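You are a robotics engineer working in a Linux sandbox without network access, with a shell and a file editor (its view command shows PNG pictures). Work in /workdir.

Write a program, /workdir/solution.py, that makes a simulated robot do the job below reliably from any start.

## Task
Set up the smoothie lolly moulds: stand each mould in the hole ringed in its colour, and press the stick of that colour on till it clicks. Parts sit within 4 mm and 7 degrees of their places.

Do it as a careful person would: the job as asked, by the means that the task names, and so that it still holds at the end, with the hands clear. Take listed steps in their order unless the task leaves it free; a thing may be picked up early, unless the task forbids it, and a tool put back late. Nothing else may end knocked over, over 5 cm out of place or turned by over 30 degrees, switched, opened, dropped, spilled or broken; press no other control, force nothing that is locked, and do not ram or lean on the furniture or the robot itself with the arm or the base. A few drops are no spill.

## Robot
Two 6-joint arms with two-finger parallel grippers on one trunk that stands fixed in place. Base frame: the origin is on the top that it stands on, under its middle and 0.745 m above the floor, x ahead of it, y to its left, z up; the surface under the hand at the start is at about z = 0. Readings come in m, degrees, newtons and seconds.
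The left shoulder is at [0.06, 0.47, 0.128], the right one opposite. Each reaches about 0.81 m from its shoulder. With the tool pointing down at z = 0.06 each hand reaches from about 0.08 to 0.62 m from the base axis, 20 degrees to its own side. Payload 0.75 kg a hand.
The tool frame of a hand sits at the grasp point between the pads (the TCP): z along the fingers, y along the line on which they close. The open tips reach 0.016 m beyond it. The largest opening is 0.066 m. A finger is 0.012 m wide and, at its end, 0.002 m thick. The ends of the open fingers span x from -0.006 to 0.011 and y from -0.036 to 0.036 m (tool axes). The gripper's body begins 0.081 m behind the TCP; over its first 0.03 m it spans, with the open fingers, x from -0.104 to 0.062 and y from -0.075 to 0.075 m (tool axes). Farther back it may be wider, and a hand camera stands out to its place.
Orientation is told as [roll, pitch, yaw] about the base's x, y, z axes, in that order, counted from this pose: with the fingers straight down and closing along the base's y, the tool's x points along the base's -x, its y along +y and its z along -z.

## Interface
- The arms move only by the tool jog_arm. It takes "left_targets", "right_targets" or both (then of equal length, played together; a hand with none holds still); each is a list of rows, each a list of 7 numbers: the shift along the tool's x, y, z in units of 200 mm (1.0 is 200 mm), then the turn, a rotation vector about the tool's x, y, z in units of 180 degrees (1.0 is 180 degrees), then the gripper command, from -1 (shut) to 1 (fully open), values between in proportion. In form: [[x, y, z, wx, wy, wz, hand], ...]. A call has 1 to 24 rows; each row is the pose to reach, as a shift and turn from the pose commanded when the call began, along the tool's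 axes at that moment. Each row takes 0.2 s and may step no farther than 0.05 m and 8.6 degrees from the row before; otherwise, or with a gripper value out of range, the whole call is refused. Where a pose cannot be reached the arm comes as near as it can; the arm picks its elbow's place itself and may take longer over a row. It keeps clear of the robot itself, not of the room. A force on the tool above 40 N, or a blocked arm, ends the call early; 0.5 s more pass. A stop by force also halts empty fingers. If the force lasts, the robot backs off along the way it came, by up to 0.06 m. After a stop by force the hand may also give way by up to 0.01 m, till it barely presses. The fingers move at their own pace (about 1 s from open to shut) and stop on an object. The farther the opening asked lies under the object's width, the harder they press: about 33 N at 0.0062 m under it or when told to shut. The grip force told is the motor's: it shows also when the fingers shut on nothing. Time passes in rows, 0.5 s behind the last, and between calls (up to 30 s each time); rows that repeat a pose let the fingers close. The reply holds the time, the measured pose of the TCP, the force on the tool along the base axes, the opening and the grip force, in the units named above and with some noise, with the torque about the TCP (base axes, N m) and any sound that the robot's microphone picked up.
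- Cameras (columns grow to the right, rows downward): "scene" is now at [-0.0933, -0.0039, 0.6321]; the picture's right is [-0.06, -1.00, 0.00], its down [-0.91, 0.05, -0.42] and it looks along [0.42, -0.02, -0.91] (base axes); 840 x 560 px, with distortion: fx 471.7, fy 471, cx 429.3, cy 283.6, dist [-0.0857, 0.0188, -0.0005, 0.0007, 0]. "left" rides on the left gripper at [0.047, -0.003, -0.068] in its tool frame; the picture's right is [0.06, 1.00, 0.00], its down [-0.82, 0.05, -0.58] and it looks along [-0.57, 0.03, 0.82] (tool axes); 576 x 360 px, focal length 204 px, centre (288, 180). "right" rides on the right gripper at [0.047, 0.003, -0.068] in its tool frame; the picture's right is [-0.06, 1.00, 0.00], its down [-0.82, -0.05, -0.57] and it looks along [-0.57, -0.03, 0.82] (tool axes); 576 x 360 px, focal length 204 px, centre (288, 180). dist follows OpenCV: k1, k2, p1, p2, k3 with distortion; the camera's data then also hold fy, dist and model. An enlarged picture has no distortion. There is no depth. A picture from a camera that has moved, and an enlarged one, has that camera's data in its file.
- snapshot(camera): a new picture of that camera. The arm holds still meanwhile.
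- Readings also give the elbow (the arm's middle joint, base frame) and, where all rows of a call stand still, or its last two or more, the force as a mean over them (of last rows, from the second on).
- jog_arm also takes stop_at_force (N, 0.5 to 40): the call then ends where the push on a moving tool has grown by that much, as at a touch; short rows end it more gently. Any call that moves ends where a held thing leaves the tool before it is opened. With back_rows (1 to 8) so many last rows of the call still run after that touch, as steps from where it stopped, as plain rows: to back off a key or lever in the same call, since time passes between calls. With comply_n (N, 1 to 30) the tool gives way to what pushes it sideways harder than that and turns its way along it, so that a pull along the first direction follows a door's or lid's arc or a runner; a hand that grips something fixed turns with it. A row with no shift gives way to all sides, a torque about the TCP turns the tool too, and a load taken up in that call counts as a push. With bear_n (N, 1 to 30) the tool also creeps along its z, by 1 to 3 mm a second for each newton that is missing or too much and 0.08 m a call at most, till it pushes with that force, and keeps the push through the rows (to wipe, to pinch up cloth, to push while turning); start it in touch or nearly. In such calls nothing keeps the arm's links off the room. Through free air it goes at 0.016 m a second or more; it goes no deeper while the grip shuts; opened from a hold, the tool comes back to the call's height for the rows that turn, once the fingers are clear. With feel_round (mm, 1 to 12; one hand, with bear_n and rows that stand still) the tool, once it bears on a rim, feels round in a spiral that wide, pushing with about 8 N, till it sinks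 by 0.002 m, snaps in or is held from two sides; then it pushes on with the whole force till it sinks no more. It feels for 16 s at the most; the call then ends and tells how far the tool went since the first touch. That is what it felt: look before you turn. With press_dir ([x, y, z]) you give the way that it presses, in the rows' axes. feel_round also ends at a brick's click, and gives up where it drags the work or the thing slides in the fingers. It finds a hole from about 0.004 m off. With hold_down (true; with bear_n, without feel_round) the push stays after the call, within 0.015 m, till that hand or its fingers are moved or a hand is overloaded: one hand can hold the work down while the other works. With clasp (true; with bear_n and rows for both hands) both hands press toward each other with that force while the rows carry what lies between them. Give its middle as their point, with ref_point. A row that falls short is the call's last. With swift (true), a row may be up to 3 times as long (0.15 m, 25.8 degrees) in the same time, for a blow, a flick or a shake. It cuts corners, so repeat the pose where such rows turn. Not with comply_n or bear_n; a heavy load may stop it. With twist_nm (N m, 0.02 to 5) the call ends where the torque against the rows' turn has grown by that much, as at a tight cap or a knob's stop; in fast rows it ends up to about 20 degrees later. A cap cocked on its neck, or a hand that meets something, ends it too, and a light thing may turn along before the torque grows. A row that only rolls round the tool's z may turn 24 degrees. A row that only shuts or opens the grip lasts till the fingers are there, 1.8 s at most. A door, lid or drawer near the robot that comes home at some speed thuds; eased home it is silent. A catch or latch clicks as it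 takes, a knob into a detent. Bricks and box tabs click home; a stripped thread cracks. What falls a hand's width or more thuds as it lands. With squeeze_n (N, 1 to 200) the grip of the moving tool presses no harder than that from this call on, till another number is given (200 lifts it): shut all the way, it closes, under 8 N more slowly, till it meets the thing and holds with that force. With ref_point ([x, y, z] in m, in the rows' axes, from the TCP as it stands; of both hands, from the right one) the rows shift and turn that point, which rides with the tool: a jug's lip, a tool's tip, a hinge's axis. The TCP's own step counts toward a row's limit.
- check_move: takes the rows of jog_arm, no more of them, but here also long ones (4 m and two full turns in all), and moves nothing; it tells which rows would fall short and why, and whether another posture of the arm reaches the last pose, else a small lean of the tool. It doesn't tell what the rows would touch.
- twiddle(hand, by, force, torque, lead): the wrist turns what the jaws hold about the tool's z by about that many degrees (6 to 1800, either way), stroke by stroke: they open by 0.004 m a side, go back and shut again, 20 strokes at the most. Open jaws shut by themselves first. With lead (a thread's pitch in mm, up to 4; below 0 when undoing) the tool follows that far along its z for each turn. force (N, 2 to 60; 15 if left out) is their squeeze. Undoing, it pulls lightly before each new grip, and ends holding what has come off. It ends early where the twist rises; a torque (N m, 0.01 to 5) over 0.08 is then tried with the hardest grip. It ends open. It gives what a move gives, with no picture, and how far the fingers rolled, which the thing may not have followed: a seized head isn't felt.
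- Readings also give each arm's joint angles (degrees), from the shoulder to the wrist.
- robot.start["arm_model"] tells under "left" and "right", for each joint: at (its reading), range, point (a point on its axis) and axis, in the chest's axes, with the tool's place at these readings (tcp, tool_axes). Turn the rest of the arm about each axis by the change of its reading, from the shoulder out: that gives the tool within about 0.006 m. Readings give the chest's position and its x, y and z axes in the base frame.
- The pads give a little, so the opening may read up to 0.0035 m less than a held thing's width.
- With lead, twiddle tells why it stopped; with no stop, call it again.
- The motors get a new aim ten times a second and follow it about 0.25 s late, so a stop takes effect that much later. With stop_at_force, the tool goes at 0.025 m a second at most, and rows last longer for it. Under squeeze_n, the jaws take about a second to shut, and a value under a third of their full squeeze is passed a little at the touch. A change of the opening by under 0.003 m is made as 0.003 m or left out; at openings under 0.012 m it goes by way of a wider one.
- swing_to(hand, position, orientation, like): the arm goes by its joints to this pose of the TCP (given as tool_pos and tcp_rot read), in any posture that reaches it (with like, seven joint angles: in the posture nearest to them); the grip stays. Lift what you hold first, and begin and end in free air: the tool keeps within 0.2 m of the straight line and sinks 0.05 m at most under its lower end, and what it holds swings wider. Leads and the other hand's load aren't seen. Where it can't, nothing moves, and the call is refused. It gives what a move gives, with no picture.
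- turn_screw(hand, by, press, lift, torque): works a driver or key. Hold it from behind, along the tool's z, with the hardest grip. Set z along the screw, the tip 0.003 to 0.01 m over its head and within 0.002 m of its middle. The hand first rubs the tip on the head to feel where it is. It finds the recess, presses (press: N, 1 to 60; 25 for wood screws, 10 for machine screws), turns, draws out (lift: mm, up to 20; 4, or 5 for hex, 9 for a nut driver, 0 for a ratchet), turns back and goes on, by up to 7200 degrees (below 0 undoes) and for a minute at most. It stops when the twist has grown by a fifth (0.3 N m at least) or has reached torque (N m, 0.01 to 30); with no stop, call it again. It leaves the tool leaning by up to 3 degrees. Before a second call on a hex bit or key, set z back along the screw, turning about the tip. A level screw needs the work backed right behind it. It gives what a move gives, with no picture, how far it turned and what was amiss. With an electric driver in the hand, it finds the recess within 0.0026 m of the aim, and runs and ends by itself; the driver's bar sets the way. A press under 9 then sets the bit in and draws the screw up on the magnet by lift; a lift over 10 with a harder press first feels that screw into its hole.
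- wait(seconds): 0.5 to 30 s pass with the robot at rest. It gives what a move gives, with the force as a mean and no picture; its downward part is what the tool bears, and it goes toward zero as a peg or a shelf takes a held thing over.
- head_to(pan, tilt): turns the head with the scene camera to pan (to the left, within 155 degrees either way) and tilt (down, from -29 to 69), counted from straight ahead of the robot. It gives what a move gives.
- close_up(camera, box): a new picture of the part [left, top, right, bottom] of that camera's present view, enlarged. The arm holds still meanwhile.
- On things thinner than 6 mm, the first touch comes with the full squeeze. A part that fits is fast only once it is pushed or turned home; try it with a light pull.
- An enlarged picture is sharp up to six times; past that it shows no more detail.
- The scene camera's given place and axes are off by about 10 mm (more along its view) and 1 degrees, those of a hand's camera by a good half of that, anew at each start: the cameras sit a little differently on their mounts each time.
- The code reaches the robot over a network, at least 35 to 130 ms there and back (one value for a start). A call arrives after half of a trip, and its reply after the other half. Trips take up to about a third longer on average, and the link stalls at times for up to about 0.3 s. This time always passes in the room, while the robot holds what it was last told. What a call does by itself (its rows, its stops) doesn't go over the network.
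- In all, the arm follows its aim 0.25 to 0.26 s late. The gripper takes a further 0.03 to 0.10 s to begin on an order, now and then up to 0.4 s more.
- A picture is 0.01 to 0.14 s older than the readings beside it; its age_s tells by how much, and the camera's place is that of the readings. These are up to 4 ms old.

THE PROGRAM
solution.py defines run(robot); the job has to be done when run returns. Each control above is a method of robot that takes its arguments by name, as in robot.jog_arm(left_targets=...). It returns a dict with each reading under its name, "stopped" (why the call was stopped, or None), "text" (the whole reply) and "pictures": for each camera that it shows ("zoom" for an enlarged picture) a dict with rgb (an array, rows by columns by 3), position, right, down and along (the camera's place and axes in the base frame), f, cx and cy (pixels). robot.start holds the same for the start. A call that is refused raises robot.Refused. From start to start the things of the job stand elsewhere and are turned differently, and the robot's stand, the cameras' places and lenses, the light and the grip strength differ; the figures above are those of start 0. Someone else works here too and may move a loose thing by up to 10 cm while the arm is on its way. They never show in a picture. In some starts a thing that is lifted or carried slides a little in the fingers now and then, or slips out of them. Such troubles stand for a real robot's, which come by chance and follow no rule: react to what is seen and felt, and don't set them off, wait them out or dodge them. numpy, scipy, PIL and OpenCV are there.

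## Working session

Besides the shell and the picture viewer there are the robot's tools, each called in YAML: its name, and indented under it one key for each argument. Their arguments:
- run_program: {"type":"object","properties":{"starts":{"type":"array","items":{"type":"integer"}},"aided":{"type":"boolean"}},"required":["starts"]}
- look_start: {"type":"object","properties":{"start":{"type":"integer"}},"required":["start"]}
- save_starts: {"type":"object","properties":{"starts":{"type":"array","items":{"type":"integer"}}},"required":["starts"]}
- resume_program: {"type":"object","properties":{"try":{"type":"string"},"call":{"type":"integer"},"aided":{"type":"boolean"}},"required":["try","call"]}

Start 0 reads:
clock: 0.0
left_tool_pos: [0.3191, 0.1503, 0.238]
left_tcp_rot: [0.7, 0.6, -0.3]
left_wrist_force: [1.4, 0.2, 0.1]
left_torque: [-0.02, -0.03, 0.01]
left_width: 0.066
left_finger_force: 0.0
left_joint angles: [51.0, 11.1, 0.0, 73.8, 0.0, 96.0, 50.7]
left_elbow: [0.133, 0.38, 0.411]
right_tool_pos: [0.3228, -0.1424, 0.2379]
right_tcp_rot: [-0.7, 0.5, 0.3]
right_wrist_force: [-0.3, 0.4, -1.0]
right_torque: [0.01, 0.03, -0.03]
right_width: 0.066
right_finger_force: 0.0
right_joint angles: [51.3, 12.8, 0.0, 71.4, 0.0, 96.7, 51.0]
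right_elbow: [0.1382, -0.373, 0.4071]
chest position: [0.0001, 0.0, 0.1279]
chest axes: [[1.0, 0.0, 0.0], [0.0, 1.0, 0.0], [0.0, 0.0, 1.0]]
head pan, tilt: [-3.3, 65.2]
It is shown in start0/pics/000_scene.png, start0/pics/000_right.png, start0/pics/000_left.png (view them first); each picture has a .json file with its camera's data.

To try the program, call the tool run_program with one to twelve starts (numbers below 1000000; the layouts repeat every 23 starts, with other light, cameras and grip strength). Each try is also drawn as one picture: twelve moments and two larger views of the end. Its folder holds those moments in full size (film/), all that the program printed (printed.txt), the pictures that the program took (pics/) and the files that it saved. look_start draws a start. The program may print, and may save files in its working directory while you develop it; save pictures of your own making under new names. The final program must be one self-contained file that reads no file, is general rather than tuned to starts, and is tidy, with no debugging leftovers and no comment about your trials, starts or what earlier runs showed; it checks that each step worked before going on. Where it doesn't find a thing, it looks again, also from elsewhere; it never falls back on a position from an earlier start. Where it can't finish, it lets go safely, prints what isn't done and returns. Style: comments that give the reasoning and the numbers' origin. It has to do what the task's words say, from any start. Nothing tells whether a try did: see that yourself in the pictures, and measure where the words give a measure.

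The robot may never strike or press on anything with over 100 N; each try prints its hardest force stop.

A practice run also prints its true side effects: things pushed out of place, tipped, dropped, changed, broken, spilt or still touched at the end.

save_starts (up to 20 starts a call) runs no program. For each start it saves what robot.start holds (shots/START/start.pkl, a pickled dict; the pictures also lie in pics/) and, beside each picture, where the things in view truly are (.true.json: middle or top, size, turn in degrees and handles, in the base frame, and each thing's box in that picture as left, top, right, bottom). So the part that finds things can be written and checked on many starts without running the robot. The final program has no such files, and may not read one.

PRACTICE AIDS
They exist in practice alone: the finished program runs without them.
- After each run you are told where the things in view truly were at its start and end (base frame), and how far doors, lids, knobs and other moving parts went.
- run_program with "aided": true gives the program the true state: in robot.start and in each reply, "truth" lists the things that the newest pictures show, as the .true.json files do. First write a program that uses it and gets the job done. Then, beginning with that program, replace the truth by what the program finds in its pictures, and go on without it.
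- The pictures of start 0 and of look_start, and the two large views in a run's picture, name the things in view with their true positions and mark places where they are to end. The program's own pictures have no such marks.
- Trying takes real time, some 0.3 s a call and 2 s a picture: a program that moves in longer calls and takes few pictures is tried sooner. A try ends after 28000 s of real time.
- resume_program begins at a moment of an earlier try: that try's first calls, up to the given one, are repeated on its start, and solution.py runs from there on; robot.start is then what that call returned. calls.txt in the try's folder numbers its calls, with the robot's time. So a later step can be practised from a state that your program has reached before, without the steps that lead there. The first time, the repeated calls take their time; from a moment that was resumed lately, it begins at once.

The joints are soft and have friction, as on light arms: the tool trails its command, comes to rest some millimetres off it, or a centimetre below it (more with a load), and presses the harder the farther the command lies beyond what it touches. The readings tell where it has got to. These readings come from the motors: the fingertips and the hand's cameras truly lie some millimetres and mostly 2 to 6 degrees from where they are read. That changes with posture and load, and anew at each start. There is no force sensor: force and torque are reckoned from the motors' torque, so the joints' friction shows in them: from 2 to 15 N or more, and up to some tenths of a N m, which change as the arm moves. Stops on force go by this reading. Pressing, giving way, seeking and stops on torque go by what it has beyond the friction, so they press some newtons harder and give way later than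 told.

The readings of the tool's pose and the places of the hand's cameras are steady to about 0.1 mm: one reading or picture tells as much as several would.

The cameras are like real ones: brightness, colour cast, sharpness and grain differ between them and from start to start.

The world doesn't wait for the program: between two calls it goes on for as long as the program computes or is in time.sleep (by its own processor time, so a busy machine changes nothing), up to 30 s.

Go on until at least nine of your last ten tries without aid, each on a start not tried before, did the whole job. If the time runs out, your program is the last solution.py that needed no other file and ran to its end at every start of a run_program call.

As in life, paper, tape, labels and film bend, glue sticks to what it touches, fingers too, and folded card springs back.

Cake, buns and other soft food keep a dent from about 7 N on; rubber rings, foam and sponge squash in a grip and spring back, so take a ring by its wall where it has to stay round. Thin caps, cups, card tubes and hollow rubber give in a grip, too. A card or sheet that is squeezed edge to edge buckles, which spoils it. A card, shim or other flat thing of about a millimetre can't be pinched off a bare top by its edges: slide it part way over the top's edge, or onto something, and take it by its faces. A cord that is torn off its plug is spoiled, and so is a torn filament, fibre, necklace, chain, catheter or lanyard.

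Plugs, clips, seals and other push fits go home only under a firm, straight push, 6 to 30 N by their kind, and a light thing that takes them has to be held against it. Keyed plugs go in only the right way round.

```bash
cd /workdir; ls -laR . | head -50; cat start0/pics/*.json; nproc; free -g; python3 -c "import cv2, scipy, numpy; print(cv2.__version__, scipy.__version__, numpy.__version__)"; pip list 2>/dev/null
```

```text
.:
total 16
drwxr-xr-x  4 agent agent 4096 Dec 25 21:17 .
drwxr-xr-x 22 root  root  4096 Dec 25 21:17 ..
drwxr-xr-x  2 agent agent 4096 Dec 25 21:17 pics
drwxr-xr-x  3 agent agent 4096 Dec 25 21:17 start0

./pics:
total 8
drwxr-xr-x 2 agent agent 4096 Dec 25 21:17 .
drwxr-xr-x 4 agent agent 4096 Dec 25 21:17 ..

./start0:
total 12
drwxr-xr-x 3 agent agent 4096 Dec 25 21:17 .
drwxr-xr-x 4 agent agent 4096 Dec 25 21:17 ..
drwxr-xr-x 2 agent agent 4096 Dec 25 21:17 pics

./start0/pics:
total 1212
drwxr-xr-x 2 agent agent   4096 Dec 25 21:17 .
drwxr-xr-x 3 agent agent   4096 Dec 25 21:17 ..
-rw-r--r-- 1 agent agent    198 Jan  1  1970 000_left.json
-rw-r--r-- 1 agent agent 286991 Jan  1  1970 000_left.png
-rw-r--r-- 1 agent agent    200 Jan  1  1970 000_right.json
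-rw-r--r-- 1 agent agent 339501 Jan  1  1970 000_right.png
-rw-r--r-- 1 agent agent    280 Jan  1  1970 000_scene.json
-rw-r--r-- 1 agent agent 586207 Jan  1  1970 000_scene.png
{"position": [0.2728, 0.1472, 0.3067], "right": [-0.0557, 0.9984, 0.0123], "down": [0.8226, 0.0389, 0.5672], "along": [0.5659, 0.0417, -0.8235], "f": 204.3, "cx": 288.0, "cy": 180.0, "age_s": 0.113}{"position": [0.2757, -0.1396, 0.3069], "right": [0.0542, 0.9984, -0.0131], "down": [0.8222, -0.0371, 0.5679], "along": [0.5666, -0.0415, -0.8229], "f": 204.3, "cx": 288.0, "cy": 180.0, "age_s": 0.11}{"position": [-0.0933, -0.0039, 0.6321], "right": [-0.0583, -0.9983, 0.0], "down": [-0.9059, 0.0529, -0.4201], "along": [0.4194, -0.0245, -0.9075], "f": 471.7, "cx": 429.3, "cy": 283.6, "fy": 471.0, "dist": [-0.0857, 0.0188, -0.0005, 0.0007, 0], "model": "radial", "age_s": 0.118}2
               total        used        free      shared  buff/cache   available
Mem:               3           0           3           0           0           3
Swap:              0           0           0
4.12.0 1.16.1 2.3.5
```

View /workdir/start0/pics/000_scene.png

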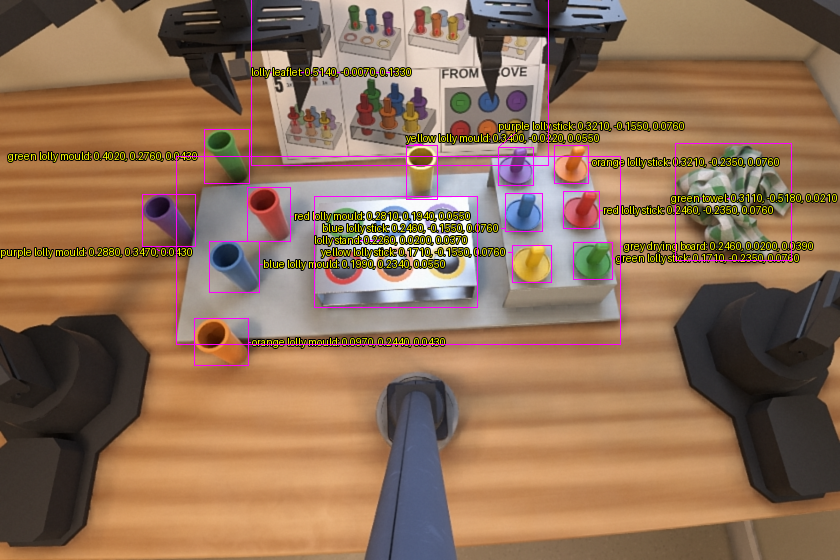

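View /workdir/start0/pics/000_right.png

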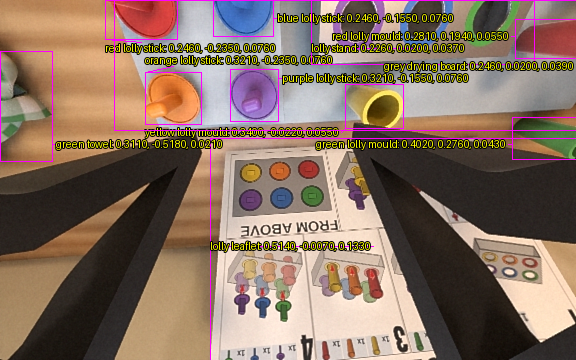

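View /workdir/start0/pics/000_left.png

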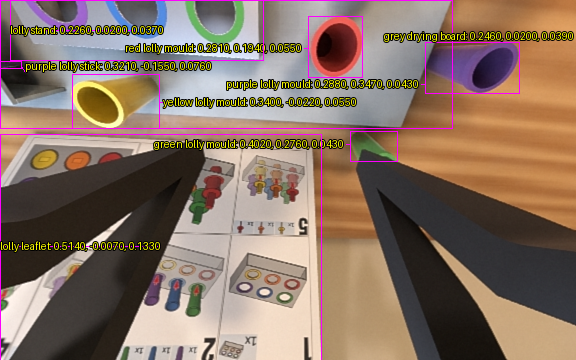

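save_starts:
  starts: [0,1,2,3,4,5,6,7,8,9,10,11,12,13,14,15,16,17,18,19]

```text
shots/0: start.pkl, pics/000_scene.true.json, pics/000_right.true.json, pics/000_left.true.json
shots/1: start.pkl, pics/000_scene.true.json, pics/000_right.true.json, pics/000_left.true.json
shots/2: start.pkl, pics/000_scene.true.json, pics/000_right.true.json, pics/000_left.true.json
shots/3: start.pkl, pics/000_scene.true.json, pics/000_right.true.json, pics/000_left.true.json
shots/4: start.pkl, pics/000_scene.true.json, pics/000_right.true.json, pics/000_left.true.json
shots/5: start.pkl, pics/000_scene.true.json, pics/000_right.true.json, pics/000_left.true.json
shots/6: start.pkl, pics/000_scene.true.json, pics/000_right.true.json, pics/000_left.true.json
shots/7: start.pkl, pics/000_scene.true.json, pics/000_right.true.json, pics/000_left.true.json
shots/8: start.pkl, pics/000_scene.true.json, pics/000_right.true.json, pics/000_left.true.json
shots/9: start.pkl, pics/000_scene.true.json, pics/000_right.true.json, pics/000_left.true.json
shots/10: start.pkl, pics/000_scene.true.json, pics/000_right.true.json, pics/000_left.true.json
shots/11: start.pkl, pics/000_scene.true.json, pics/000_right.true.json, pics/000_left.true.json
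shots/12: start.pkl, pics/000_scene.true.json, pics/000_right.true.json, pics/000_left.true.json
shots/13: start.pkl, pics/000_scene.true.json, pics/000_right.true.json, pics/000_left.true.json
shots/14: start.pkl, pics/000_scene.true.json, pics/000_right.true.json, pics/000_left.true.json
shots/15: start.pkl, pics/000_scene.true.json, pics/000_right.true.json, pics/000_left.true.json
shots/16: start.pkl, pics/000_scene.true.json, pics/000_right.true.json, pics/000_left.true.json
shots/17: start.pkl, pics/000_scene.true.json, pics/000_right.true.json, pics/000_left.true.json
shots/18: start.pkl, pics/000_scene.true.json, pics/000_right.true.json, pics/000_left.true.json
shots/19: start.pkl, pics/000_scene.true.json, pics/000_right.true.json, pics/000_left.true.json
```

```bash
cd /workdir; ls -R shots/0; cat shots/0/pics/000_scene.true.json; python3 -c "
import pickle
d=pickle.load(open('shots/0/start.pkl','rb'))
for k,v in d.items():
    if k=='pictures':
        for c,p in v.items(): print(c,{a:(b.shape if a=='rgb' else b) for a,b in p.items()})
    else: print(k,repr(v))
"
```

```text
shots/0:
pics
start.pkl

shots/0/pics:
000_left.json
000_left.png
000_left.true.json
000_right.json
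000_right.png
000_right.true.json
000_scene.json
000_scene.png
000_scene.true.json
{"time_s": 0.0, "things": [{"name": "red lolly mould", "centre": [0.281, 0.194, 0.055], "size": [0.042, 0.042, 0.086], "yaw": 122.0, "tilt": 0, "foot_top_z": [0.012, 0.098], "box": [247, 187, 290, 241]}, {"name": "orange lolly mould", "centre": [0.097, 0.244, 0.043], "size": [0.042, 0.042, 0.086], "yaw": -5.0, "tilt": 0, "foot_top_z": [0.0, 0.086], "box": [194, 318, 248, 365]}, {"name": "yellow lolly mould", "centre": [0.34, -0.022, 0.055], "size": [0.042, 0.042, 0.086], "yaw": -28.0, "tilt": 0, "foot_top_z": [0.012, 0.098], "box": [406, 145, 437, 199]}, {"name": "green lolly mould", "centre": [0.402, 0.276, 0.043], "size": [0.042, 0.042, 0.086], "yaw": 2.0, "tilt": 0, "foot_top_z": [0.0, 0.086], "box": [204, 129, 249, 183]}, {"name": "blue lolly mould", "centre": [0.199, 0.234, 0.055], "size": [0.042, 0.042, 0.086], "yaw": 123.0, "tilt": 0, "foot_top_z": [0.012, 0.098], "box": [209, 241, 259, 292]}, {"name": "purple lolly mould", "centre": [0.288, 0.347, 0.043], "size": [0.042, 0.042, 0.086], "yaw": -69.0, "tilt": 0, "foot_top_z": [0.0, 0.086], "box": [142, 194, 195, 246]}, {"name": "red lolly stick", "centre": [0.246, -0.235, 0.076], "size": [0.049, 0.049, 0.106], "yaw": -102.0, "tilt": 0, "foot_top_z": [0.023, 0.129], "box": [563, 191, 599, 228]}, {"name": "orange lolly stick", "centre": [0.321, -0.235, 0.076], "size": [0.049, 0.049, 0.106], "yaw": -79.0, "tilt": 0, "foot_top_z": [0.023, 0.129], "box": [554, 145, 588, 183]}, {"name": "yellow lolly stick", "centre": [0.171, -0.155, 0.076], "size": [0.049, 0.049, 0.106], "yaw": -86.0, "tilt": 0, "foot_top_z": [0.023, 0.129], "box": [512, 245, 551, 282]}, {"name": "green lolly stick", "centre": [0.171, -0.235, 0.076], "size": [0.049, 0.049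, 0.106], "yaw": -93.0, "tilt": 0, "foot_top_z": [0.023, 0.129], "box": [573, 242, 612, 279]}, {"name": "blue lolly stick", "centre": [0.246, -0.155, 0.076], "size": [0.049, 0.049, 0.106], "yaw": -100.0, "tilt": 0, "foot_top_z": [0.023, 0.129], "box": [505, 193, 542, 231]}, {"name": "purple lolly stick", "centre": [0.321, -0.155, 0.076], "size": [0.049, 0.049, 0.106], "yaw": -77.0, "tilt": 0, "foot_top_z": [0.023, 0.129], "box": [498, 147, 533, 185]}, {"name": "lolly stand", "centre": [0.226, 0.02, 0.037], "size": [0.212, 0.14, 0.05], "yaw": -90.0, "tilt": 0, "foot_top_z": [0.012, 0.062], "box": [314, 196, 477, 307]}, {"name": "grey drying board", "centre": [0.246, 0.02, 0.039], "size": [0.62, 0.26, 0.077], "yaw": -90.0, "tilt": 0, "foot_top_z": [0.0, 0.077], "box": [176, 156, 620, 344]}, {"name": "lolly leaflet", "centre": [0.514, -0.007, 0.133], "size": [0.42, 0.193, 0.265], "yaw": -90.0, "tilt": 0, "foot_top_z": [0.0, 0.265], "box": [251, -22, 548, 165]}, {"name": "green towel", "centre": [0.311, -0.518, 0.021], "corners": [[0.21, -0.501, 0.022], [0.298, -0.623, 0.009], [0.41, -0.56, 0.014], [0.349, -0.442, 0.002]], "top_z": 0.066, "own_corners": [[0.351, -0.607, 0.001], [0.276, -0.605, 0.004], [0.221, -0.576, 0.003], [0.349, -0.442, 0.002]], "lies_open": 0.21, "box": [675, 143, 791, 260]}]}stopped None
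text 'clock: 0.0\nleft_tool_pos: [0.3191, 0.1503, 0.238]\nleft_tcp_rot: [0.7, 0.6, -0.3]\nleft_wrist_force: [1.4, 0.2, 0.1]\nleft_torque: [-0.02, -0.03, 0.01]\nleft_width: 0.066\nleft_finger_force: 0.0\nleft_joint angles: [51.0, 11.1, 0.0, 73.8, 0.0, 96.0, 50.7]\nleft_elbow: [0.133, 0.38, 0.411]\nright_tool_pos: [0.3228, -0.1424, 0.2379]\nright_tcp_rot: [-0.7, 0.5, 0.3]\nright_wrist_force: [-0.3, 0.4, -1.0]\nright_torque: [0.01, 0.03, -0.03]\nright_width: 0.066\nright_finger_force: 0.0\nright_joint angles: [51.3, 12.8, 0.0, 71.4, 0.0, 96.7, 51.0]\nright_elbow: [0.1382, -0.373, 0.4071]\nchest position: [0.0001, 0.0, 0.1279]\nchest axes: [[1.0, 0.0, 0.0], [0.0, 1.0, 0.0], [0.0, 0.0, 1.0]]\nhead pan, tilt: [-3.3, 65.2]'
clock 0.0
left_tool_pos [0.3191, 0.1503, 0.238]
left_tcp_rot [0.7, 0.6, -0.3]
left_wrist_force [1.4, 0.2, 0.1]
left_torque [-0.02, -0.03, 0.01]
left_width 0.066
left_finger_force 0.0
left_joint angles [51.0, 11.1, 0.0, 73.8, 0.0, 96.0, 50.7]
left_elbow [0.133, 0.38, 0.411]
right_tool_pos [0.3228, -0.1424, 0.2379]
right_tcp_rot [-0.7, 0.5, 0.3]
right_wrist_force [-0.3, 0.4, -1.0]
right_torque [0.01, 0.03, -0.03]
right_width 0.066
right_finger_force 0.0
right_joint angles [51.3, 12.8, 0.0, 71.4, 0.0, 96.7, 51.0]
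right_elbow [0.1382, -0.373, 0.4071]
chest position [0.0001, 0.0, 0.1279]
chest axes [[1.0, 0.0, 0.0], [0.0, 1.0, 0.0], [0.0, 0.0, 1.0]]
head pan, tilt [-3.3, 65.2]
scene {'position': array([-0.0933, -0.0039,  0.6321]), 'right': array([-0.0583, -0.9983,  0.    ]), 'down': array([-0.9059,  0.0529, -0.4201]), 'along': array([ 0.4194, -0.0245, -0.9075]), 'f': 471.7, 'cx': 429.3, 'cy': 283.6, 'fy': 471.0, 'dist': array([-0.0857,  0.0188, -0.0005,  0.0007,  0.    ]), 'model': 'radial', 'age_s': 0.118, 'rgb': (560, 840, 3)}
right {'position': array([ 0.2757, -0.1396,  0.3069]), 'right': array([ 0.0542,  0.9984, -0.0131]), 'down': array([ 0.8222, -0.0371,  0.5679]), 'along': array([ 0.5666, -0.0415, -0.8229]), 'f': 204.3, 'cx': 288.0, 'cy': 180.0, 'age_s': 0.11, 'rgb': (360, 576, 3)}
left {'position': array([0.2728, 0.1472, 0.3067]), 'right': array([-0.0557,  0.9984,  0.0123]), 'down': array([0.8226, 0.0389, 0.5672]), 'along': array([ 0.5659,  0.0417, -0.8235]), 'f': 204.3, 'cx': 288.0, 'cy': 180.0, 'age_s': 0.113, 'rgb': (360, 576, 3)}
arm_model {'left': {'at': [50.99, 11.07, 0.0, 73.82, 0.03, 96.03, 50.67], 'range': [[-175.0, 175.0], [-104.0, 70.0], [0.0, 0.0], [2.0, 178.0], [-175.0, 175.0], [-105.0, 126.0], [-175.0, 175.0]], 'point': [[0.06, 0.47, -0.048], [0.06, 0.47, 0.0], [0.06, 0.47, 0.0], [0.133, 0.3798, 0.283], [0.2584, 0.2251, 0.3008], [0.3211, 0.1477, 0.3098], [0.32, 0.1489, 0.205]], 'axis': [[0.0, 0.0, -1.0], [0.777, 0.6295, 0.0], [0.0, 0.0, 0.0], [0.777, 0.6295, 0.0], [-0.627, 0.7739, -0.0891], [0.777, 0.6295, -0.0004], [0.0104, -0.0121, 0.9999]], 'slides': [False, False, False, False, False, False, False], 'tcp': [0.3191, 0.1501, 0.11], 'tool_axes': [[-0.9999, 0.0047, 0.0096], [0.0048, 0.9999, 0.0121], [-0.0096, 0.0121, -0.9999]]}, 'right': {'at': [51.28, 12.78, 0.0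, 71.44, -0.02, 96.65, 50.96], 'range': [[-175.0, 175.0], [-104.0, 70.0], [0.0, 0.0], [2.0, 178.0], [-175.0, 175.0], [-105.0, 126.0], [-175.0, 175.0]], 'point': [[0.06, -0.47, -0.048], [0.06, -0.47, 0.0], [0.06, -0.47, 0.0], [0.1378, -0.3729, 0.2794], [0.2623, -0.2176, 0.2995], [0.3245, -0.14, 0.3096], [0.3235, -0.1413, 0.2049]], 'axis': [[0.0, 0.0, 1.0], [-0.7803, 0.6255, 0.0], [0.0, 0.0, 0.0], [-0.7803, 0.6255, 0.0], [0.6223, 0.7763, 0.1005], [-0.7802, 0.6255, -0.0003], [-0.0094, -0.0122, -0.9999]], 'slides': [False, False, False, False, False, False, False], 'tcp': [0.3227, -0.1424, 0.1099], 'tool_axes': [[-1.0, -0.0047, 0.0087], [-0.0048, 0.9999, -0.0121], [-0.0086, -0.0122, -0.9999]]}}
```

save_starts:
  starts: [20,21,22,23,24,25,26,27,28,29,30,31,32,33,34,35,36,37,38,39]

```text
shots/20: start.pkl, pics/000_scene.true.json, pics/000_right.true.json, pics/000_left.true.json
shots/21: start.pkl, pics/000_scene.true.json, pics/000_right.true.json, pics/000_left.true.json
shots/22: start.pkl, pics/000_scene.true.json, pics/000_right.true.json, pics/000_left.true.json
shots/23: start.pkl, pics/000_scene.true.json, pics/000_right.true.json, pics/000_left.true.json
shots/24: start.pkl, pics/000_scene.true.json, pics/000_right.true.json, pics/000_left.true.json
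shots/25: start.pkl, pics/000_scene.true.json, pics/000_right.true.json, pics/000_left.true.json
shots/26: start.pkl, pics/000_scene.true.json, pics/000_right.true.json, pics/000_left.true.json
shots/27: start.pkl, pics/000_scene.true.json, pics/000_right.true.json, pics/000_left.true.json
shots/28: start.pkl, pics/000_scene.true.json, pics/000_right.true.json, pics/000_left.true.json
shots/29: start.pkl, pics/000_scene.true.json, pics/000_right.true.json, pics/000_left.true.json
shots/30: start.pkl, pics/000_scene.true.json, pics/000_right.true.json, pics/000_left.true.json
shots/31: start.pkl, pics/000_scene.true.json, pics/000_right.true.json, pics/000_left.true.json
shots/32: start.pkl, pics/000_scene.true.json, pics/000_right.true.json, pics/000_left.true.json
shots/33: start.pkl, pics/000_scene.true.json, pics/000_right.true.json, pics/000_left.true.json
shots/34: start.pkl, pics/000_scene.true.json, pics/000_right.true.json, pics/000_left.true.json
shots/35: start.pkl, pics/000_scene.true.json, pics/000_right.true.json, pics/000_left.true.json
shots/36: start.pkl, pics/000_scene.true.json, pics/000_right.true.json, pics/000_left.true.json
shots/37: start.pkl, pics/000_scene.true.json, pics/000_right.true.json, pics/000_left.true.json
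shots/38: start.pkl, pics/000_scene.true.json, pics/000_right.true.json, pics/000_left.true.json
shots/39: start.pkl, pics/000_scene.true.json, pics/000_right.true.json, pics/000_left.true.json
```

```bash
cd /workdir; mkdir -p dev; cat > dev/mont.py <<'E'
import pickle,cv2,numpy as np,json
for g in range(4):
    ims=[]
    for s in range(g*6,g*6+6):
        d=pickle.load(open(f'shots/{s}/start.pkl','rb'))
        im=d['pictures']['scene']['rgb'][:,:,::-1].copy()
        cv2.putText(im,str(s),(10,540),0,1.2,(0,0,255),2)
        ims.append(im)
    cv2.imwrite(f'dev/m{g}.png',np.vstack([np.hstack(ims[i:i+2]) for i in (0,2,4)]))
for s in range(24):
    t=json.load(open(f'shots/{s}/pics/000_scene.true.json'))['things']
    print('---',s)
    for x in t:
        if 'lolly mould' in x['name'] or 'stick' in x['name']:
            print(x['name'].replace(' lolly ','_')[:20],x['centre'],int(x['yaw']),x['size'] if x['name'].startswith('red') else '',end='; ')
        else: print('\n ',x['name'],x['centre'],x.get('size'),x.get('yaw'),end='')
    print()
E
python3 dev/mont.py
```

```text
--- 0
red_mould [0.281, 0.194, 0.055] 122 [0.042, 0.042, 0.086]; orange_mould [0.097, 0.244, 0.043] -5 ; yellow_mould [0.34, -0.022, 0.055] -28 ; green_mould [0.402, 0.276, 0.043] 2 ; blue_mould [0.199, 0.234, 0.055] 123 ; purple_mould [0.288, 0.347, 0.043] -69 ; red_stick [0.246, -0.235, 0.076] -102 [0.049, 0.049, 0.106]; orange_stick [0.321, -0.235, 0.076] -79 ; yellow_stick [0.171, -0.155, 0.076] -86 ; green_stick [0.171, -0.235, 0.076] -93 ; blue_stick [0.246, -0.155, 0.076] -100 ; purple_stick [0.321, -0.155, 0.076] -77 ; 
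  lolly stand [0.226, 0.02, 0.037] [0.212, 0.14, 0.05] -90.0
  grey drying board [0.246, 0.02, 0.039] [0.62, 0.26, 0.077] -90.0
  lolly leaflet [0.514, -0.007, 0.133] [0.42, 0.193, 0.265] -90.0
  green towel [0.311, -0.518, 0.021] None None
--- 1
red_mould [0.341, 0.072, 0.055] 156 [0.042, 0.042, 0.086]; orange_mould [0.074, 0.295, 0.043] -117 ; yellow_mould [0.355, 0.205, 0.055] -44 ; green_mould [0.302, 0.36, 0.055] -170 ; blue_mould [0.15, 0.256, 0.055] 35 ; purple_mould [0.384, 0.397, 0.043] -105 ; red_stick [0.246, -0.185, 0.076] -102 [0.049, 0.049, 0.106]; orange_stick [0.321, -0.185, 0.076] -79 ; yellow_stick [0.171, -0.105, 0.076] -86 ; green_stick [0.171, -0.185, 0.076] -93 ; blue_stick [0.246, -0.105, 0.076] -100 ; purple_stick [0.321, -0.105, 0.076] -77 ; 
  lolly stand [0.226, 0.07, 0.037] [0.212, 0.14, 0.05] -90.0
  grey drying board [0.246, 0.07, 0.039] [0.62, 0.26, 0.077] -90.0
  lolly leaflet [0.513, 0.125, 0.133] [0.42, 0.193, 0.265] -93.0
  green towel [0.311, -0.468, 0.021] None None
--- 2
red_mould [0.363, 0.202, 0.055] -7 [0.042, 0.042, 0.086]; orange_mould [0.091, 0.256, 0.043] -131 ; yellow_mould [0.246, 0.2, 0.055] -90 ; green_mould [0.347, 0.361, 0.043] -93 ; blue_mould [0.168, 0.2, 0.055] -90 ; purple_mould [0.273, 0.389, 0.018] 168 ; red_stick [0.246, -0.235, 0.076] -102 [0.049, 0.049, 0.106]; orange_stick [0.321, -0.235, 0.076] -79 ; yellow_stick [0.171, -0.155, 0.076] -86 ; green_stick [0.171, -0.235, 0.076] -93 ; blue_stick [0.246, -0.155, 0.076] -100 ; purple_stick [0.321, -0.155, 0.076] -77 ; 
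  lolly stand [0.226, 0.02, 0.037] [0.212, 0.14, 0.05] -90.0
  grey drying board [0.246, 0.02, 0.039] [0.62, 0.26, 0.077] -90.0
  lolly leaflet [0.516, 0.018, 0.133] [0.42, 0.193, 0.265] -86.0
  green towel [0.311, -0.518, 0.021] None None
--- 3
red_mould [0.337, 0.023, 0.055] 110 [0.042, 0.042, 0.086]; orange_mould [0.152, 0.326, 0.055] -119 ; yellow_mould [0.232, 0.169, 0.055] 78 ; green_mould [0.276, 0.3, 0.055] -173 ; blue_mould [0.135, 0.206, 0.055] 118 ; purple_mould [0.322, 0.37, 0.043] -171 ; red_stick [0.246, -0.235, 0.076] -102 [0.049, 0.049, 0.106]; orange_stick [0.321, -0.235, 0.076] -79 ; yellow_stick [0.171, -0.155, 0.076] -86 ; green_stick [0.171, -0.235, 0.076] -93 ; blue_stick [0.246, -0.155, 0.076] -100 ; purple_stick [0.321, -0.155, 0.076] -77 ; 
  lolly leaflet [0.497, 0.079, 0.133] [0.42, 0.193, 0.265] -89.0
  lolly stand [0.226, 0.02, 0.037] [0.212, 0.14, 0.05] -90.0
  grey drying board [0.246, 0.02, 0.039] [0.62, 0.26, 0.077] -90.0
  green towel [0.311, -0.518, 0.021] None None
--- 4
red_mould [0.338, 0.117, 0.055] -146 [0.042, 0.042, 0.086]; orange_mould [0.207, 0.332, 0.018] 16 ; yellow_mould [0.253, 0.117, 0.055] -115 ; green_mould [0.339, 0.322, 0.043] -153 ; blue_mould [0.13, 0.14, 0.055] 44 ; purple_mould [0.366, 0.23, 0.055] -44 ; red_stick [0.246, -0.285, 0.076] -102 [0.049, 0.049, 0.106]; orange_stick [0.321, -0.285, 0.076] -79 ; yellow_stick [0.171, -0.205, 0.076] -86 ; green_stick [0.171, -0.285, 0.076] -93 ; blue_stick [0.246, -0.205, 0.076] -100 ; purple_stick [0.321, -0.205, 0.076] -77 ; 
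  lolly stand [0.226, -0.03, 0.037] [0.212, 0.14, 0.05] -90.0
  lolly leaflet [0.492, -0.088, 0.133] [0.42, 0.193, 0.265] -90.0
  grey drying board [0.246, -0.03, 0.039] [0.62, 0.26, 0.077] -90.0
  green towel [0.311, -0.568, 0.021] None None
--- 5
red_mould [0.325, 0.217, 0.055] -93 [0.042, 0.042, 0.086]; orange_mould [0.122, 0.264, 0.055] -67 ; yellow_mould [0.257, 0.168, 0.055] -155 ; green_mould [0.359, 0.297, 0.055] -89 ; blue_mould [0.168, 0.2, 0.055] -90 ; purple_mould [0.287, 0.287, 0.055] 151 ; red_stick [0.246, -0.235, 0.076] -102 [0.049, 0.049, 0.106]; orange_stick [0.321, -0.235, 0.076] -79 ; yellow_stick [0.171, -0.155, 0.076] -86 ; green_stick [0.171, -0.235, 0.076] -93 ; blue_stick [0.246, -0.155, 0.076] -100 ; purple_stick [0.321, -0.155, 0.076] -77 ; 
  lolly stand [0.226, 0.02, 0.037] [0.212, 0.14, 0.05] -90.0
  lolly leaflet [0.497, 0.009, 0.133] [0.42, 0.193, 0.265] -91.0
  grey drying board [0.246, 0.02, 0.039] [0.62, 0.26, 0.077] -90.0
--- 6
red_mould [0.332, -0.046, 0.055] -175 [0.042, 0.042, 0.086]; orange_mould [0.082, 0.283, 0.043] 75 ; yellow_mould [0.246, 0.2, 0.055] -90 ; green_mould [0.391, 0.348, 0.043] -94 ; blue_mould [0.183, 0.227, 0.055] -93 ; purple_mould [0.392, 0.278, 0.043] -162 ; red_stick [0.246, -0.235, 0.076] -102 [0.049, 0.049, 0.106]; orange_stick [0.321, -0.235, 0.076] -79 ; yellow_stick [0.171, -0.155, 0.076] -86 ; green_stick [0.171, -0.235, 0.076] -93 ; blue_stick [0.246, -0.155, 0.076] -100 ; purple_stick [0.321, -0.155, 0.076] -77 ; 
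  lolly stand [0.226, 0.02, 0.037] [0.212, 0.14, 0.05] -90.0
  grey drying board [0.246, 0.02, 0.039] [0.62, 0.26, 0.077] -90.0
  lolly leaflet [0.518, -0.05, 0.133] [0.42, 0.193, 0.265] -94.0
  green towel [0.311, -0.518, 0.021] None None
--- 7
red_mould [0.347, 0.183, 0.055] 158 [0.042, 0.042, 0.086]; orange_mould [0.196, 0.381, 0.018] 5 ; yellow_mould [0.262, 0.173, 0.055] -92 ; green_mould [0.355, 0.352, 0.043] 156 ; blue_mould [0.121, 0.184, 0.055] 130 ; purple_mould [0.273, 0.379, 0.043] -112 ; red_stick [0.246, -0.235, 0.076] -102 [0.049, 0.049, 0.106]; orange_stick [0.321, -0.235, 0.076] -79 ; yellow_stick [0.171, -0.155, 0.076] -86 ; green_stick [0.171, -0.235, 0.076] -93 ; blue_stick [0.246, -0.155, 0.076] -100 ; purple_stick [0.321, -0.155, 0.076] -77 ; 
  lolly leaflet [0.511, -0.072, 0.133] [0.42, 0.193, 0.265] -93.0
  grey drying board [0.246, 0.02, 0.039] [0.62, 0.26, 0.077] -90.0
  lolly stand [0.226, 0.02, 0.037] [0.212, 0.14, 0.05] -90.0
  green towel [0.311, -0.518, 0.021] None None
--- 8
red_mould [0.384, 0.173, 0.055] -168 [0.042, 0.042, 0.086]; orange_mould [0.128, 0.316, 0.043] 71 ; yellow_mould [0.296, 0.25, 0.055] -90 ; green_mould [0.322, 0.426, 0.018] 10 ; blue_mould [0.218, 0.25, 0.055] -90 ; purple_mould [0.443, 0.361, 0.043] -92 ; red_stick [0.296, -0.185, 0.076] -102 [0.049, 0.049, 0.106]; orange_stick [0.371, -0.185, 0.076] -79 ; yellow_stick [0.221, -0.105, 0.076] -86 ; green_stick [0.221, -0.185, 0.076] -93 ; blue_stick [0.296, -0.105, 0.076] -100 ; purple_stick [0.371, -0.105, 0.076] -77 ; 
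  lolly stand [0.276, 0.07, 0.037] [0.212, 0.14, 0.05] -90.0
  grey drying board [0.296, 0.07, 0.039] [0.62, 0.26, 0.077] -90.0
  lolly leaflet [0.56, 0.013, 0.133] [0.42, 0.193, 0.265] -90.0
--- 9
red_mould [0.393, 0.067, 0.055] -141 [0.042, 0.042, 0.086]; orange_mould [0.144, 0.205, 0.043] -7 ; yellow_mould [0.296, 0.15, 0.055] -90 ; green_mould [0.455, 0.271, 0.043] -46 ; blue_mould [0.224, 0.173, 0.055] -154 ; purple_mould [0.388, 0.232, 0.055] 81 ; red_stick [0.296, -0.285, 0.076] -102 [0.049, 0.049, 0.106]; orange_stick [0.371, -0.285, 0.076] -79 ; yellow_stick [0.221, -0.205, 0.076] -86 ; green_stick [0.221, -0.285, 0.076] -93 ; blue_stick [0.296, -0.205, 0.076] -100 ; purple_stick [0.371, -0.205, 0.076] -77 ; 
  lolly stand [0.276, -0.03, 0.037] [0.212, 0.14, 0.05] -90.0
  grey drying board [0.296, -0.03, 0.039] [0.62, 0.26, 0.077] -90.0
  lolly leaflet [0.561, -0.046, 0.133] [0.42, 0.193, 0.265] -91.0
  green towel [0.361, -0.568, 0.021] None None
--- 10
red_mould [0.412, 0.153, 0.055] -145 [0.042, 0.042, 0.086]; orange_mould [0.29, 0.328, 0.043] -150 ; yellow_mould [0.287, 0.182, 0.055] -156 ; green_mould [0.4, 0.229, 0.055] -157 ; blue_mould [0.101, 0.139, 0.018] -88 ; purple_mould [0.409, 0.323, 0.043] -128 ; red_stick [0.296, -0.285, 0.076] -102 [0.049, 0.049, 0.106]; orange_stick [0.371, -0.285, 0.076] -79 ; yellow_stick [0.221, -0.205, 0.076] -86 ; green_stick [0.221, -0.285, 0.076] -93 ; blue_stick [0.296, -0.205, 0.076] -100 ; purple_stick [0.371, -0.205, 0.076] -77 ; 
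  lolly stand [0.276, -0.03, 0.037] [0.212, 0.14, 0.05] -90.0
  grey drying board [0.296, -0.03, 0.039] [0.62, 0.26, 0.077] -90.0
  lolly leaflet [0.567, -0.04, 0.133] [0.42, 0.193, 0.265] -89.0
--- 11
red_mould [0.383, -0.113, 0.055] 6 [0.042, 0.042, 0.086]; orange_mould [0.124, 0.108, 0.043] -115 ; yellow_mould [0.311, 0.072, 0.055] -121 ; green_mould [0.415, 0.176, 0.055] 171 ; blue_mould [0.199, 0.046, 0.055] 95 ; purple_mould [0.331, 0.174, 0.055] -69 ; red_stick [0.296, -0.385, 0.076] -102 [0.049, 0.049, 0.106]; orange_stick [0.371, -0.385, 0.076] -79 ; yellow_stick [0.221, -0.305, 0.076] -86 ; green_stick [0.221, -0.385, 0.076] -93 ; blue_stick [0.296, -0.305, 0.076] -100 ; purple_stick [0.371, -0.305, 0.076] -77 ; 
  lolly stand [0.276, -0.13, 0.037] [0.212, 0.14, 0.05] -90.0
  grey drying board [0.296, -0.13, 0.039] [0.62, 0.26, 0.077] -90.0
--- 12
red_mould [0.41, 0.001, 0.055] 145 [0.042, 0.042, 0.086]; orange_mould [0.146, 0.198, 0.043] -179 ; yellow_mould [0.391, -0.137, 0.055] -141 ; green_mould [0.418, 0.213, 0.055] -4 ; blue_mould [0.275, 0.129, 0.055] -115 ; purple_mould [0.33, 0.293, 0.018] -10 ; red_stick [0.296, -0.335, 0.076] -102 [0.049, 0.049, 0.106]; orange_stick [0.371, -0.335, 0.076] -79 ; yellow_stick [0.221, -0.255, 0.076] -86 ; green_stick [0.221, -0.335, 0.076] -93 ; blue_stick [0.296, -0.255, 0.076] -100 ; purple_stick [0.371, -0.255, 0.076] -77 ; 
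  lolly stand [0.276, -0.08, 0.037] [0.212, 0.14, 0.05] -90.0
  grey drying board [0.296, -0.08, 0.039] [0.62, 0.26, 0.077] -90.0
  lolly leaflet [0.574, -0.061, 0.133] [0.42, 0.193, 0.265] -88.0
  green towel [0.361, -0.618, 0.021] None None
--- 13
red_mould [0.351, 0.123, 0.055] 160 [0.042, 0.042, 0.086]; orange_mould [0.174, 0.24, 0.055] 117 ; yellow_mould [0.4, 0.028, 0.055] 140 ; green_mould [0.387, 0.327, 0.018] 12 ; blue_mould [0.249, 0.142, 0.055] -9 ; purple_mould [0.319, 0.309, 0.043] -95 ; red_stick [0.296, -0.285, 0.076] -102 [0.049, 0.049, 0.106]; orange_stick [0.371, -0.285, 0.076] -79 ; yellow_stick [0.221, -0.205, 0.076] -86 ; green_stick [0.221, -0.285, 0.076] -93 ; blue_stick [0.296, -0.205, 0.076] -100 ; purple_stick [0.371, -0.205, 0.076] -77 ; 
  lolly stand [0.276, -0.03, 0.037] [0.212, 0.14, 0.05] -90.0
  grey drying board [0.296, -0.03, 0.039] [0.62, 0.26, 0.077] -90.0
  lolly leaflet [0.549, 0.008, 0.133] [0.42, 0.193, 0.265] -91.0
  green towel [0.361, -0.568, 0.021] None None
--- 14
red_mould [0.284, 0.157, 0.055] 165 [0.042, 0.042, 0.086]; orange_mould [0.156, 0.295, 0.043] -165 ; yellow_mould [0.35, -0.021, 0.055] -31 ; green_mould [0.395, 0.291, 0.043] 145 ; blue_mould [0.171, 0.17, 0.055] 22 ; purple_mould [0.305, 0.309, 0.043] -151 ; red_stick [0.246, -0.285, 0.076] -102 [0.049, 0.049, 0.106]; orange_stick [0.321, -0.285, 0.076] -79 ; yellow_stick [0.171, -0.205, 0.076] -86 ; green_stick [0.171, -0.285, 0.076] -93 ; blue_stick [0.246, -0.205, 0.076] -100 ; purple_stick [0.321, -0.205, 0.076] -77 ; 
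  lolly leaflet [0.516, -0.037, 0.133] [0.42, 0.193, 0.265] -94.0
  lolly stand [0.226, -0.03, 0.037] [0.212, 0.14, 0.05] -90.0
  grey drying board [0.246, -0.03, 0.039] [0.62, 0.26, 0.077] -90.0
  green towel [0.311, -0.568, 0.021] None None
--- 15
red_mould [0.362, 0.117, 0.055] -10 [0.042, 0.042, 0.086]; orange_mould [0.171, 0.33, 0.018] 5 ; yellow_mould [0.345, -0.011, 0.055] 55 ; green_mould [0.363, 0.214, 0.055] 102 ; blue_mould [0.18, 0.178, 0.055] -123 ; purple_mould [0.281, 0.195, 0.055] 88 ; red_stick [0.246, -0.285, 0.076] -102 [0.049, 0.049, 0.106]; orange_stick [0.321, -0.285, 0.076] -79 ; yellow_stick [0.171, -0.205, 0.076] -86 ; green_stick [0.171, -0.285, 0.076] -93 ; blue_stick [0.246, -0.205, 0.076] -100 ; purple_stick [0.321, -0.205, 0.076] -77 ; 
  lolly leaflet [0.512, 0.087, 0.133] [0.42, 0.193, 0.265] -90.0
  lolly stand [0.226, -0.03, 0.037] [0.212, 0.14, 0.05] -90.0
  grey drying board [0.246, -0.03, 0.039] [0.62, 0.26, 0.077] -90.0
--- 16
red_mould [0.355, 0.085, 0.055] 87 [0.042, 0.042, 0.086]; orange_mould [0.181, 0.391, 0.018] -8 ; yellow_mould [0.355, 0.004, 0.055] -36 ; green_mould [0.317, 0.255, 0.055] -173 ; blue_mould [0.062, 0.194, 0.018] 91 ; purple_mould [0.39, 0.344, 0.043] 92 ; red_stick [0.246, -0.235, 0.076] -102 [0.049, 0.049, 0.106]; orange_stick [0.321, -0.235, 0.076] -79 ; yellow_stick [0.171, -0.155, 0.076] -86 ; green_stick [0.171, -0.235, 0.076] -93 ; blue_stick [0.246, -0.155, 0.076] -100 ; purple_stick [0.321, -0.155, 0.076] -77 ; 
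  green towel [0.311, -0.518, 0.021] None None
  lolly stand [0.226, 0.02, 0.037] [0.212, 0.14, 0.05] -90.0
  lolly leaflet [0.511, 0.0, 0.133] [0.42, 0.193, 0.265] -89.0
  grey drying board [0.246, 0.02, 0.039] [0.62, 0.26, 0.077] -90.0
--- 17
red_mould [0.317, 0.237, 0.055] -1 [0.042, 0.042, 0.086]; orange_mould [0.283, 0.404, 0.043] -24 ; yellow_mould [0.403, 0.11, 0.055] 40 ; green_mould [0.364, 0.299, 0.055] 75 ; blue_mould [0.196, 0.264, 0.055] -104 ; purple_mould [0.448, 0.343, 0.043] 141 ; red_stick [0.296, -0.185, 0.076] -102 [0.049, 0.049, 0.106]; orange_stick [0.371, -0.185, 0.076] -79 ; yellow_stick [0.221, -0.105, 0.076] -86 ; green_stick [0.221, -0.185, 0.076] -93 ; blue_stick [0.296, -0.105, 0.076] -100 ; purple_stick [0.371, -0.105, 0.076] -77 ; 
  lolly stand [0.276, 0.07, 0.037] [0.212, 0.14, 0.05] -90.0
  grey drying board [0.296, 0.07, 0.039] [0.62, 0.26, 0.077] -90.0
  lolly leaflet [0.567, 0.042, 0.133] [0.42, 0.193, 0.265] -88.0
  green towel [0.361, -0.468, 0.021] None None
--- 18
red_mould [0.344, 0.145, 0.055] 112 [0.042, 0.042, 0.086]; orange_mould [0.224, 0.431, 0.018] 6 ; yellow_mould [0.301, 0.232, 0.055] -146 ; green_mould [0.302, 0.369, 0.055] 141 ; blue_mould [0.173, 0.277, 0.055] 66 ; purple_mould [0.441, 0.333, 0.018] 64 ; red_stick [0.246, -0.185, 0.076] -102 [0.049, 0.049, 0.106]; orange_stick [0.321, -0.185, 0.076] -79 ; yellow_stick [0.171, -0.105, 0.076] -86 ; green_stick [0.171, -0.185, 0.076] -93 ; blue_stick [0.246, -0.105, 0.076] -100 ; purple_stick [0.321, -0.105, 0.076] -77 ; 
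  lolly stand [0.226, 0.07, 0.037] [0.212, 0.14, 0.05] -90.0
  lolly leaflet [0.517, 0.098, 0.133] [0.42, 0.193, 0.265] -94.0
  grey drying board [0.246, 0.07, 0.039] [0.62, 0.26, 0.077] -90.0
--- 19
red_mould [0.401, -0.04, 0.055] -145 [0.042, 0.042, 0.086]; orange_mould [0.183, 0.162, 0.055] 32 ; yellow_mould [0.344, 0.072, 0.055] 49 ; green_mould [0.419, 0.266, 0.043] -145 ; blue_mould [0.17, 0.084, 0.055] -22 ; purple_mould [0.306, 0.253, 0.043] 72 ; red_stick [0.296, -0.335, 0.076] -102 [0.049, 0.049, 0.106]; orange_stick [0.371, -0.335, 0.076] -79 ; yellow_stick [0.221, -0.255, 0.076] -86 ; green_stick [0.221, -0.335, 0.076] -93 ; blue_stick [0.296, -0.255, 0.076] -100 ; purple_stick [0.371, -0.255, 0.076] -77 ; 
  lolly stand [0.276, -0.08, 0.037] [0.212, 0.14, 0.05] -90.0
  grey drying board [0.296, -0.08, 0.039] [0.62, 0.26, 0.077] -90.0
  lolly leaflet [0.549, -0.034, 0.133] [0.42, 0.193, 0.265] -89.0
--- 20
red_mould [0.341, 0.078, 0.055] -169 [0.042, 0.042, 0.086]; orange_mould [0.105, 0.352, 0.043] 88 ; yellow_mould [0.348, -0.02, 0.055] 136 ; green_mould [0.382, 0.353, 0.043] -57 ; blue_mould [0.19, 0.191, 0.055] -123 ; purple_mould [0.36, 0.25, 0.055] -118 ; red_stick [0.246, -0.235, 0.076] -102 [0.049, 0.049, 0.106]; orange_stick [0.321, -0.235, 0.076] -79 ; yellow_stick [0.171, -0.155, 0.076] -86 ; green_stick [0.171, -0.235, 0.076] -93 ; blue_stick [0.246, -0.155, 0.076] -100 ; purple_stick [0.321, -0.155, 0.076] -77 ; 
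  green towel [0.311, -0.518, 0.021] None None
  lolly stand [0.226, 0.02, 0.037] [0.212, 0.14, 0.05] -90.0
  grey drying board [0.246, 0.02, 0.039] [0.62, 0.26, 0.077] -90.0
  lolly leaflet [0.504, -0.059, 0.133] [0.42, 0.193, 0.265] -91.0
--- 21
red_mould [0.367, 0.154, 0.055] -130 [0.042, 0.042, 0.086]; orange_mould [0.073, 0.248, 0.043] 123 ; yellow_mould [0.275, 0.16, 0.055] -117 ; green_mould [0.263, 0.232, 0.055] -107 ; blue_mould [0.154, 0.131, 0.055] 47 ; purple_mould [0.376, 0.301, 0.043] -159 ; red_stick [0.246, -0.285, 0.076] -102 [0.049, 0.049, 0.106]; orange_stick [0.321, -0.285, 0.076] -79 ; yellow_stick [0.171, -0.205, 0.076] -86 ; green_stick [0.171, -0.285, 0.076] -93 ; blue_stick [0.246, -0.205, 0.076] -100 ; purple_stick [0.321, -0.205, 0.076] -77 ; 
  lolly stand [0.226, -0.03, 0.037] [0.212, 0.14, 0.05] -90.0
  grey drying board [0.246, -0.03, 0.039] [0.62, 0.26, 0.077] -90.0
  lolly leaflet [0.518, -0.004, 0.133] [0.42, 0.193, 0.265] -88.0
  green towel [0.311, -0.568, 0.021] None None
--- 22
red_mould [0.299, 0.149, 0.055] 127 [0.042, 0.042, 0.086]; orange_mould [0.184, 0.204, 0.055] 115 ; yellow_mould [0.339, 0.065, 0.055] 36 ; green_mould [0.344, 0.35, 0.018] 15 ; blue_mould [0.048, 0.17, 0.018] -100 ; purple_mould [0.295, 0.304, 0.043] -150 ; red_stick [0.246, -0.285, 0.076] -102 [0.049, 0.049, 0.106]; orange_stick [0.321, -0.285, 0.076] -79 ; yellow_stick [0.171, -0.205, 0.076] -86 ; green_stick [0.171, -0.285, 0.076] -93 ; blue_stick [0.246, -0.205, 0.076] -100 ; purple_stick [0.321, -0.205, 0.076] -77 ; 
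  lolly leaflet [0.499, 0.009, 0.133] [0.42, 0.193, 0.265] -88.0
  lolly stand [0.226, -0.03, 0.037] [0.212, 0.14, 0.05] -90.0
  grey drying board [0.246, -0.03, 0.039] [0.62, 0.26, 0.077] -90.0
--- 23
red_mould [0.281, 0.194, 0.055] 123 [0.042, 0.042, 0.086]; orange_mould [0.097, 0.244, 0.043] -5 ; yellow_mould [0.34, -0.022, 0.055] -28 ; green_mould [0.402, 0.276, 0.043] 3 ; blue_mould [0.199, 0.234, 0.055] 123 ; purple_mould [0.288, 0.347, 0.043] -69 ; red_stick [0.246, -0.235, 0.076] -102 [0.049, 0.049, 0.106]; orange_stick [0.321, -0.235, 0.076] -79 ; yellow_stick [0.171, -0.155, 0.076] -86 ; green_stick [0.171, -0.235, 0.076] -93 ; blue_stick [0.246, -0.155, 0.076] -100 ; purple_stick [0.321, -0.155, 0.076] -77 ; 
  lolly stand [0.226, 0.02, 0.037] [0.212, 0.14, 0.05] -90.0
  lolly leaflet [0.514, -0.007, 0.133] [0.42, 0.193, 0.265] -90.0
  grey drying board [0.246, 0.02, 0.039] [0.62, 0.26, 0.077] -90.0
```

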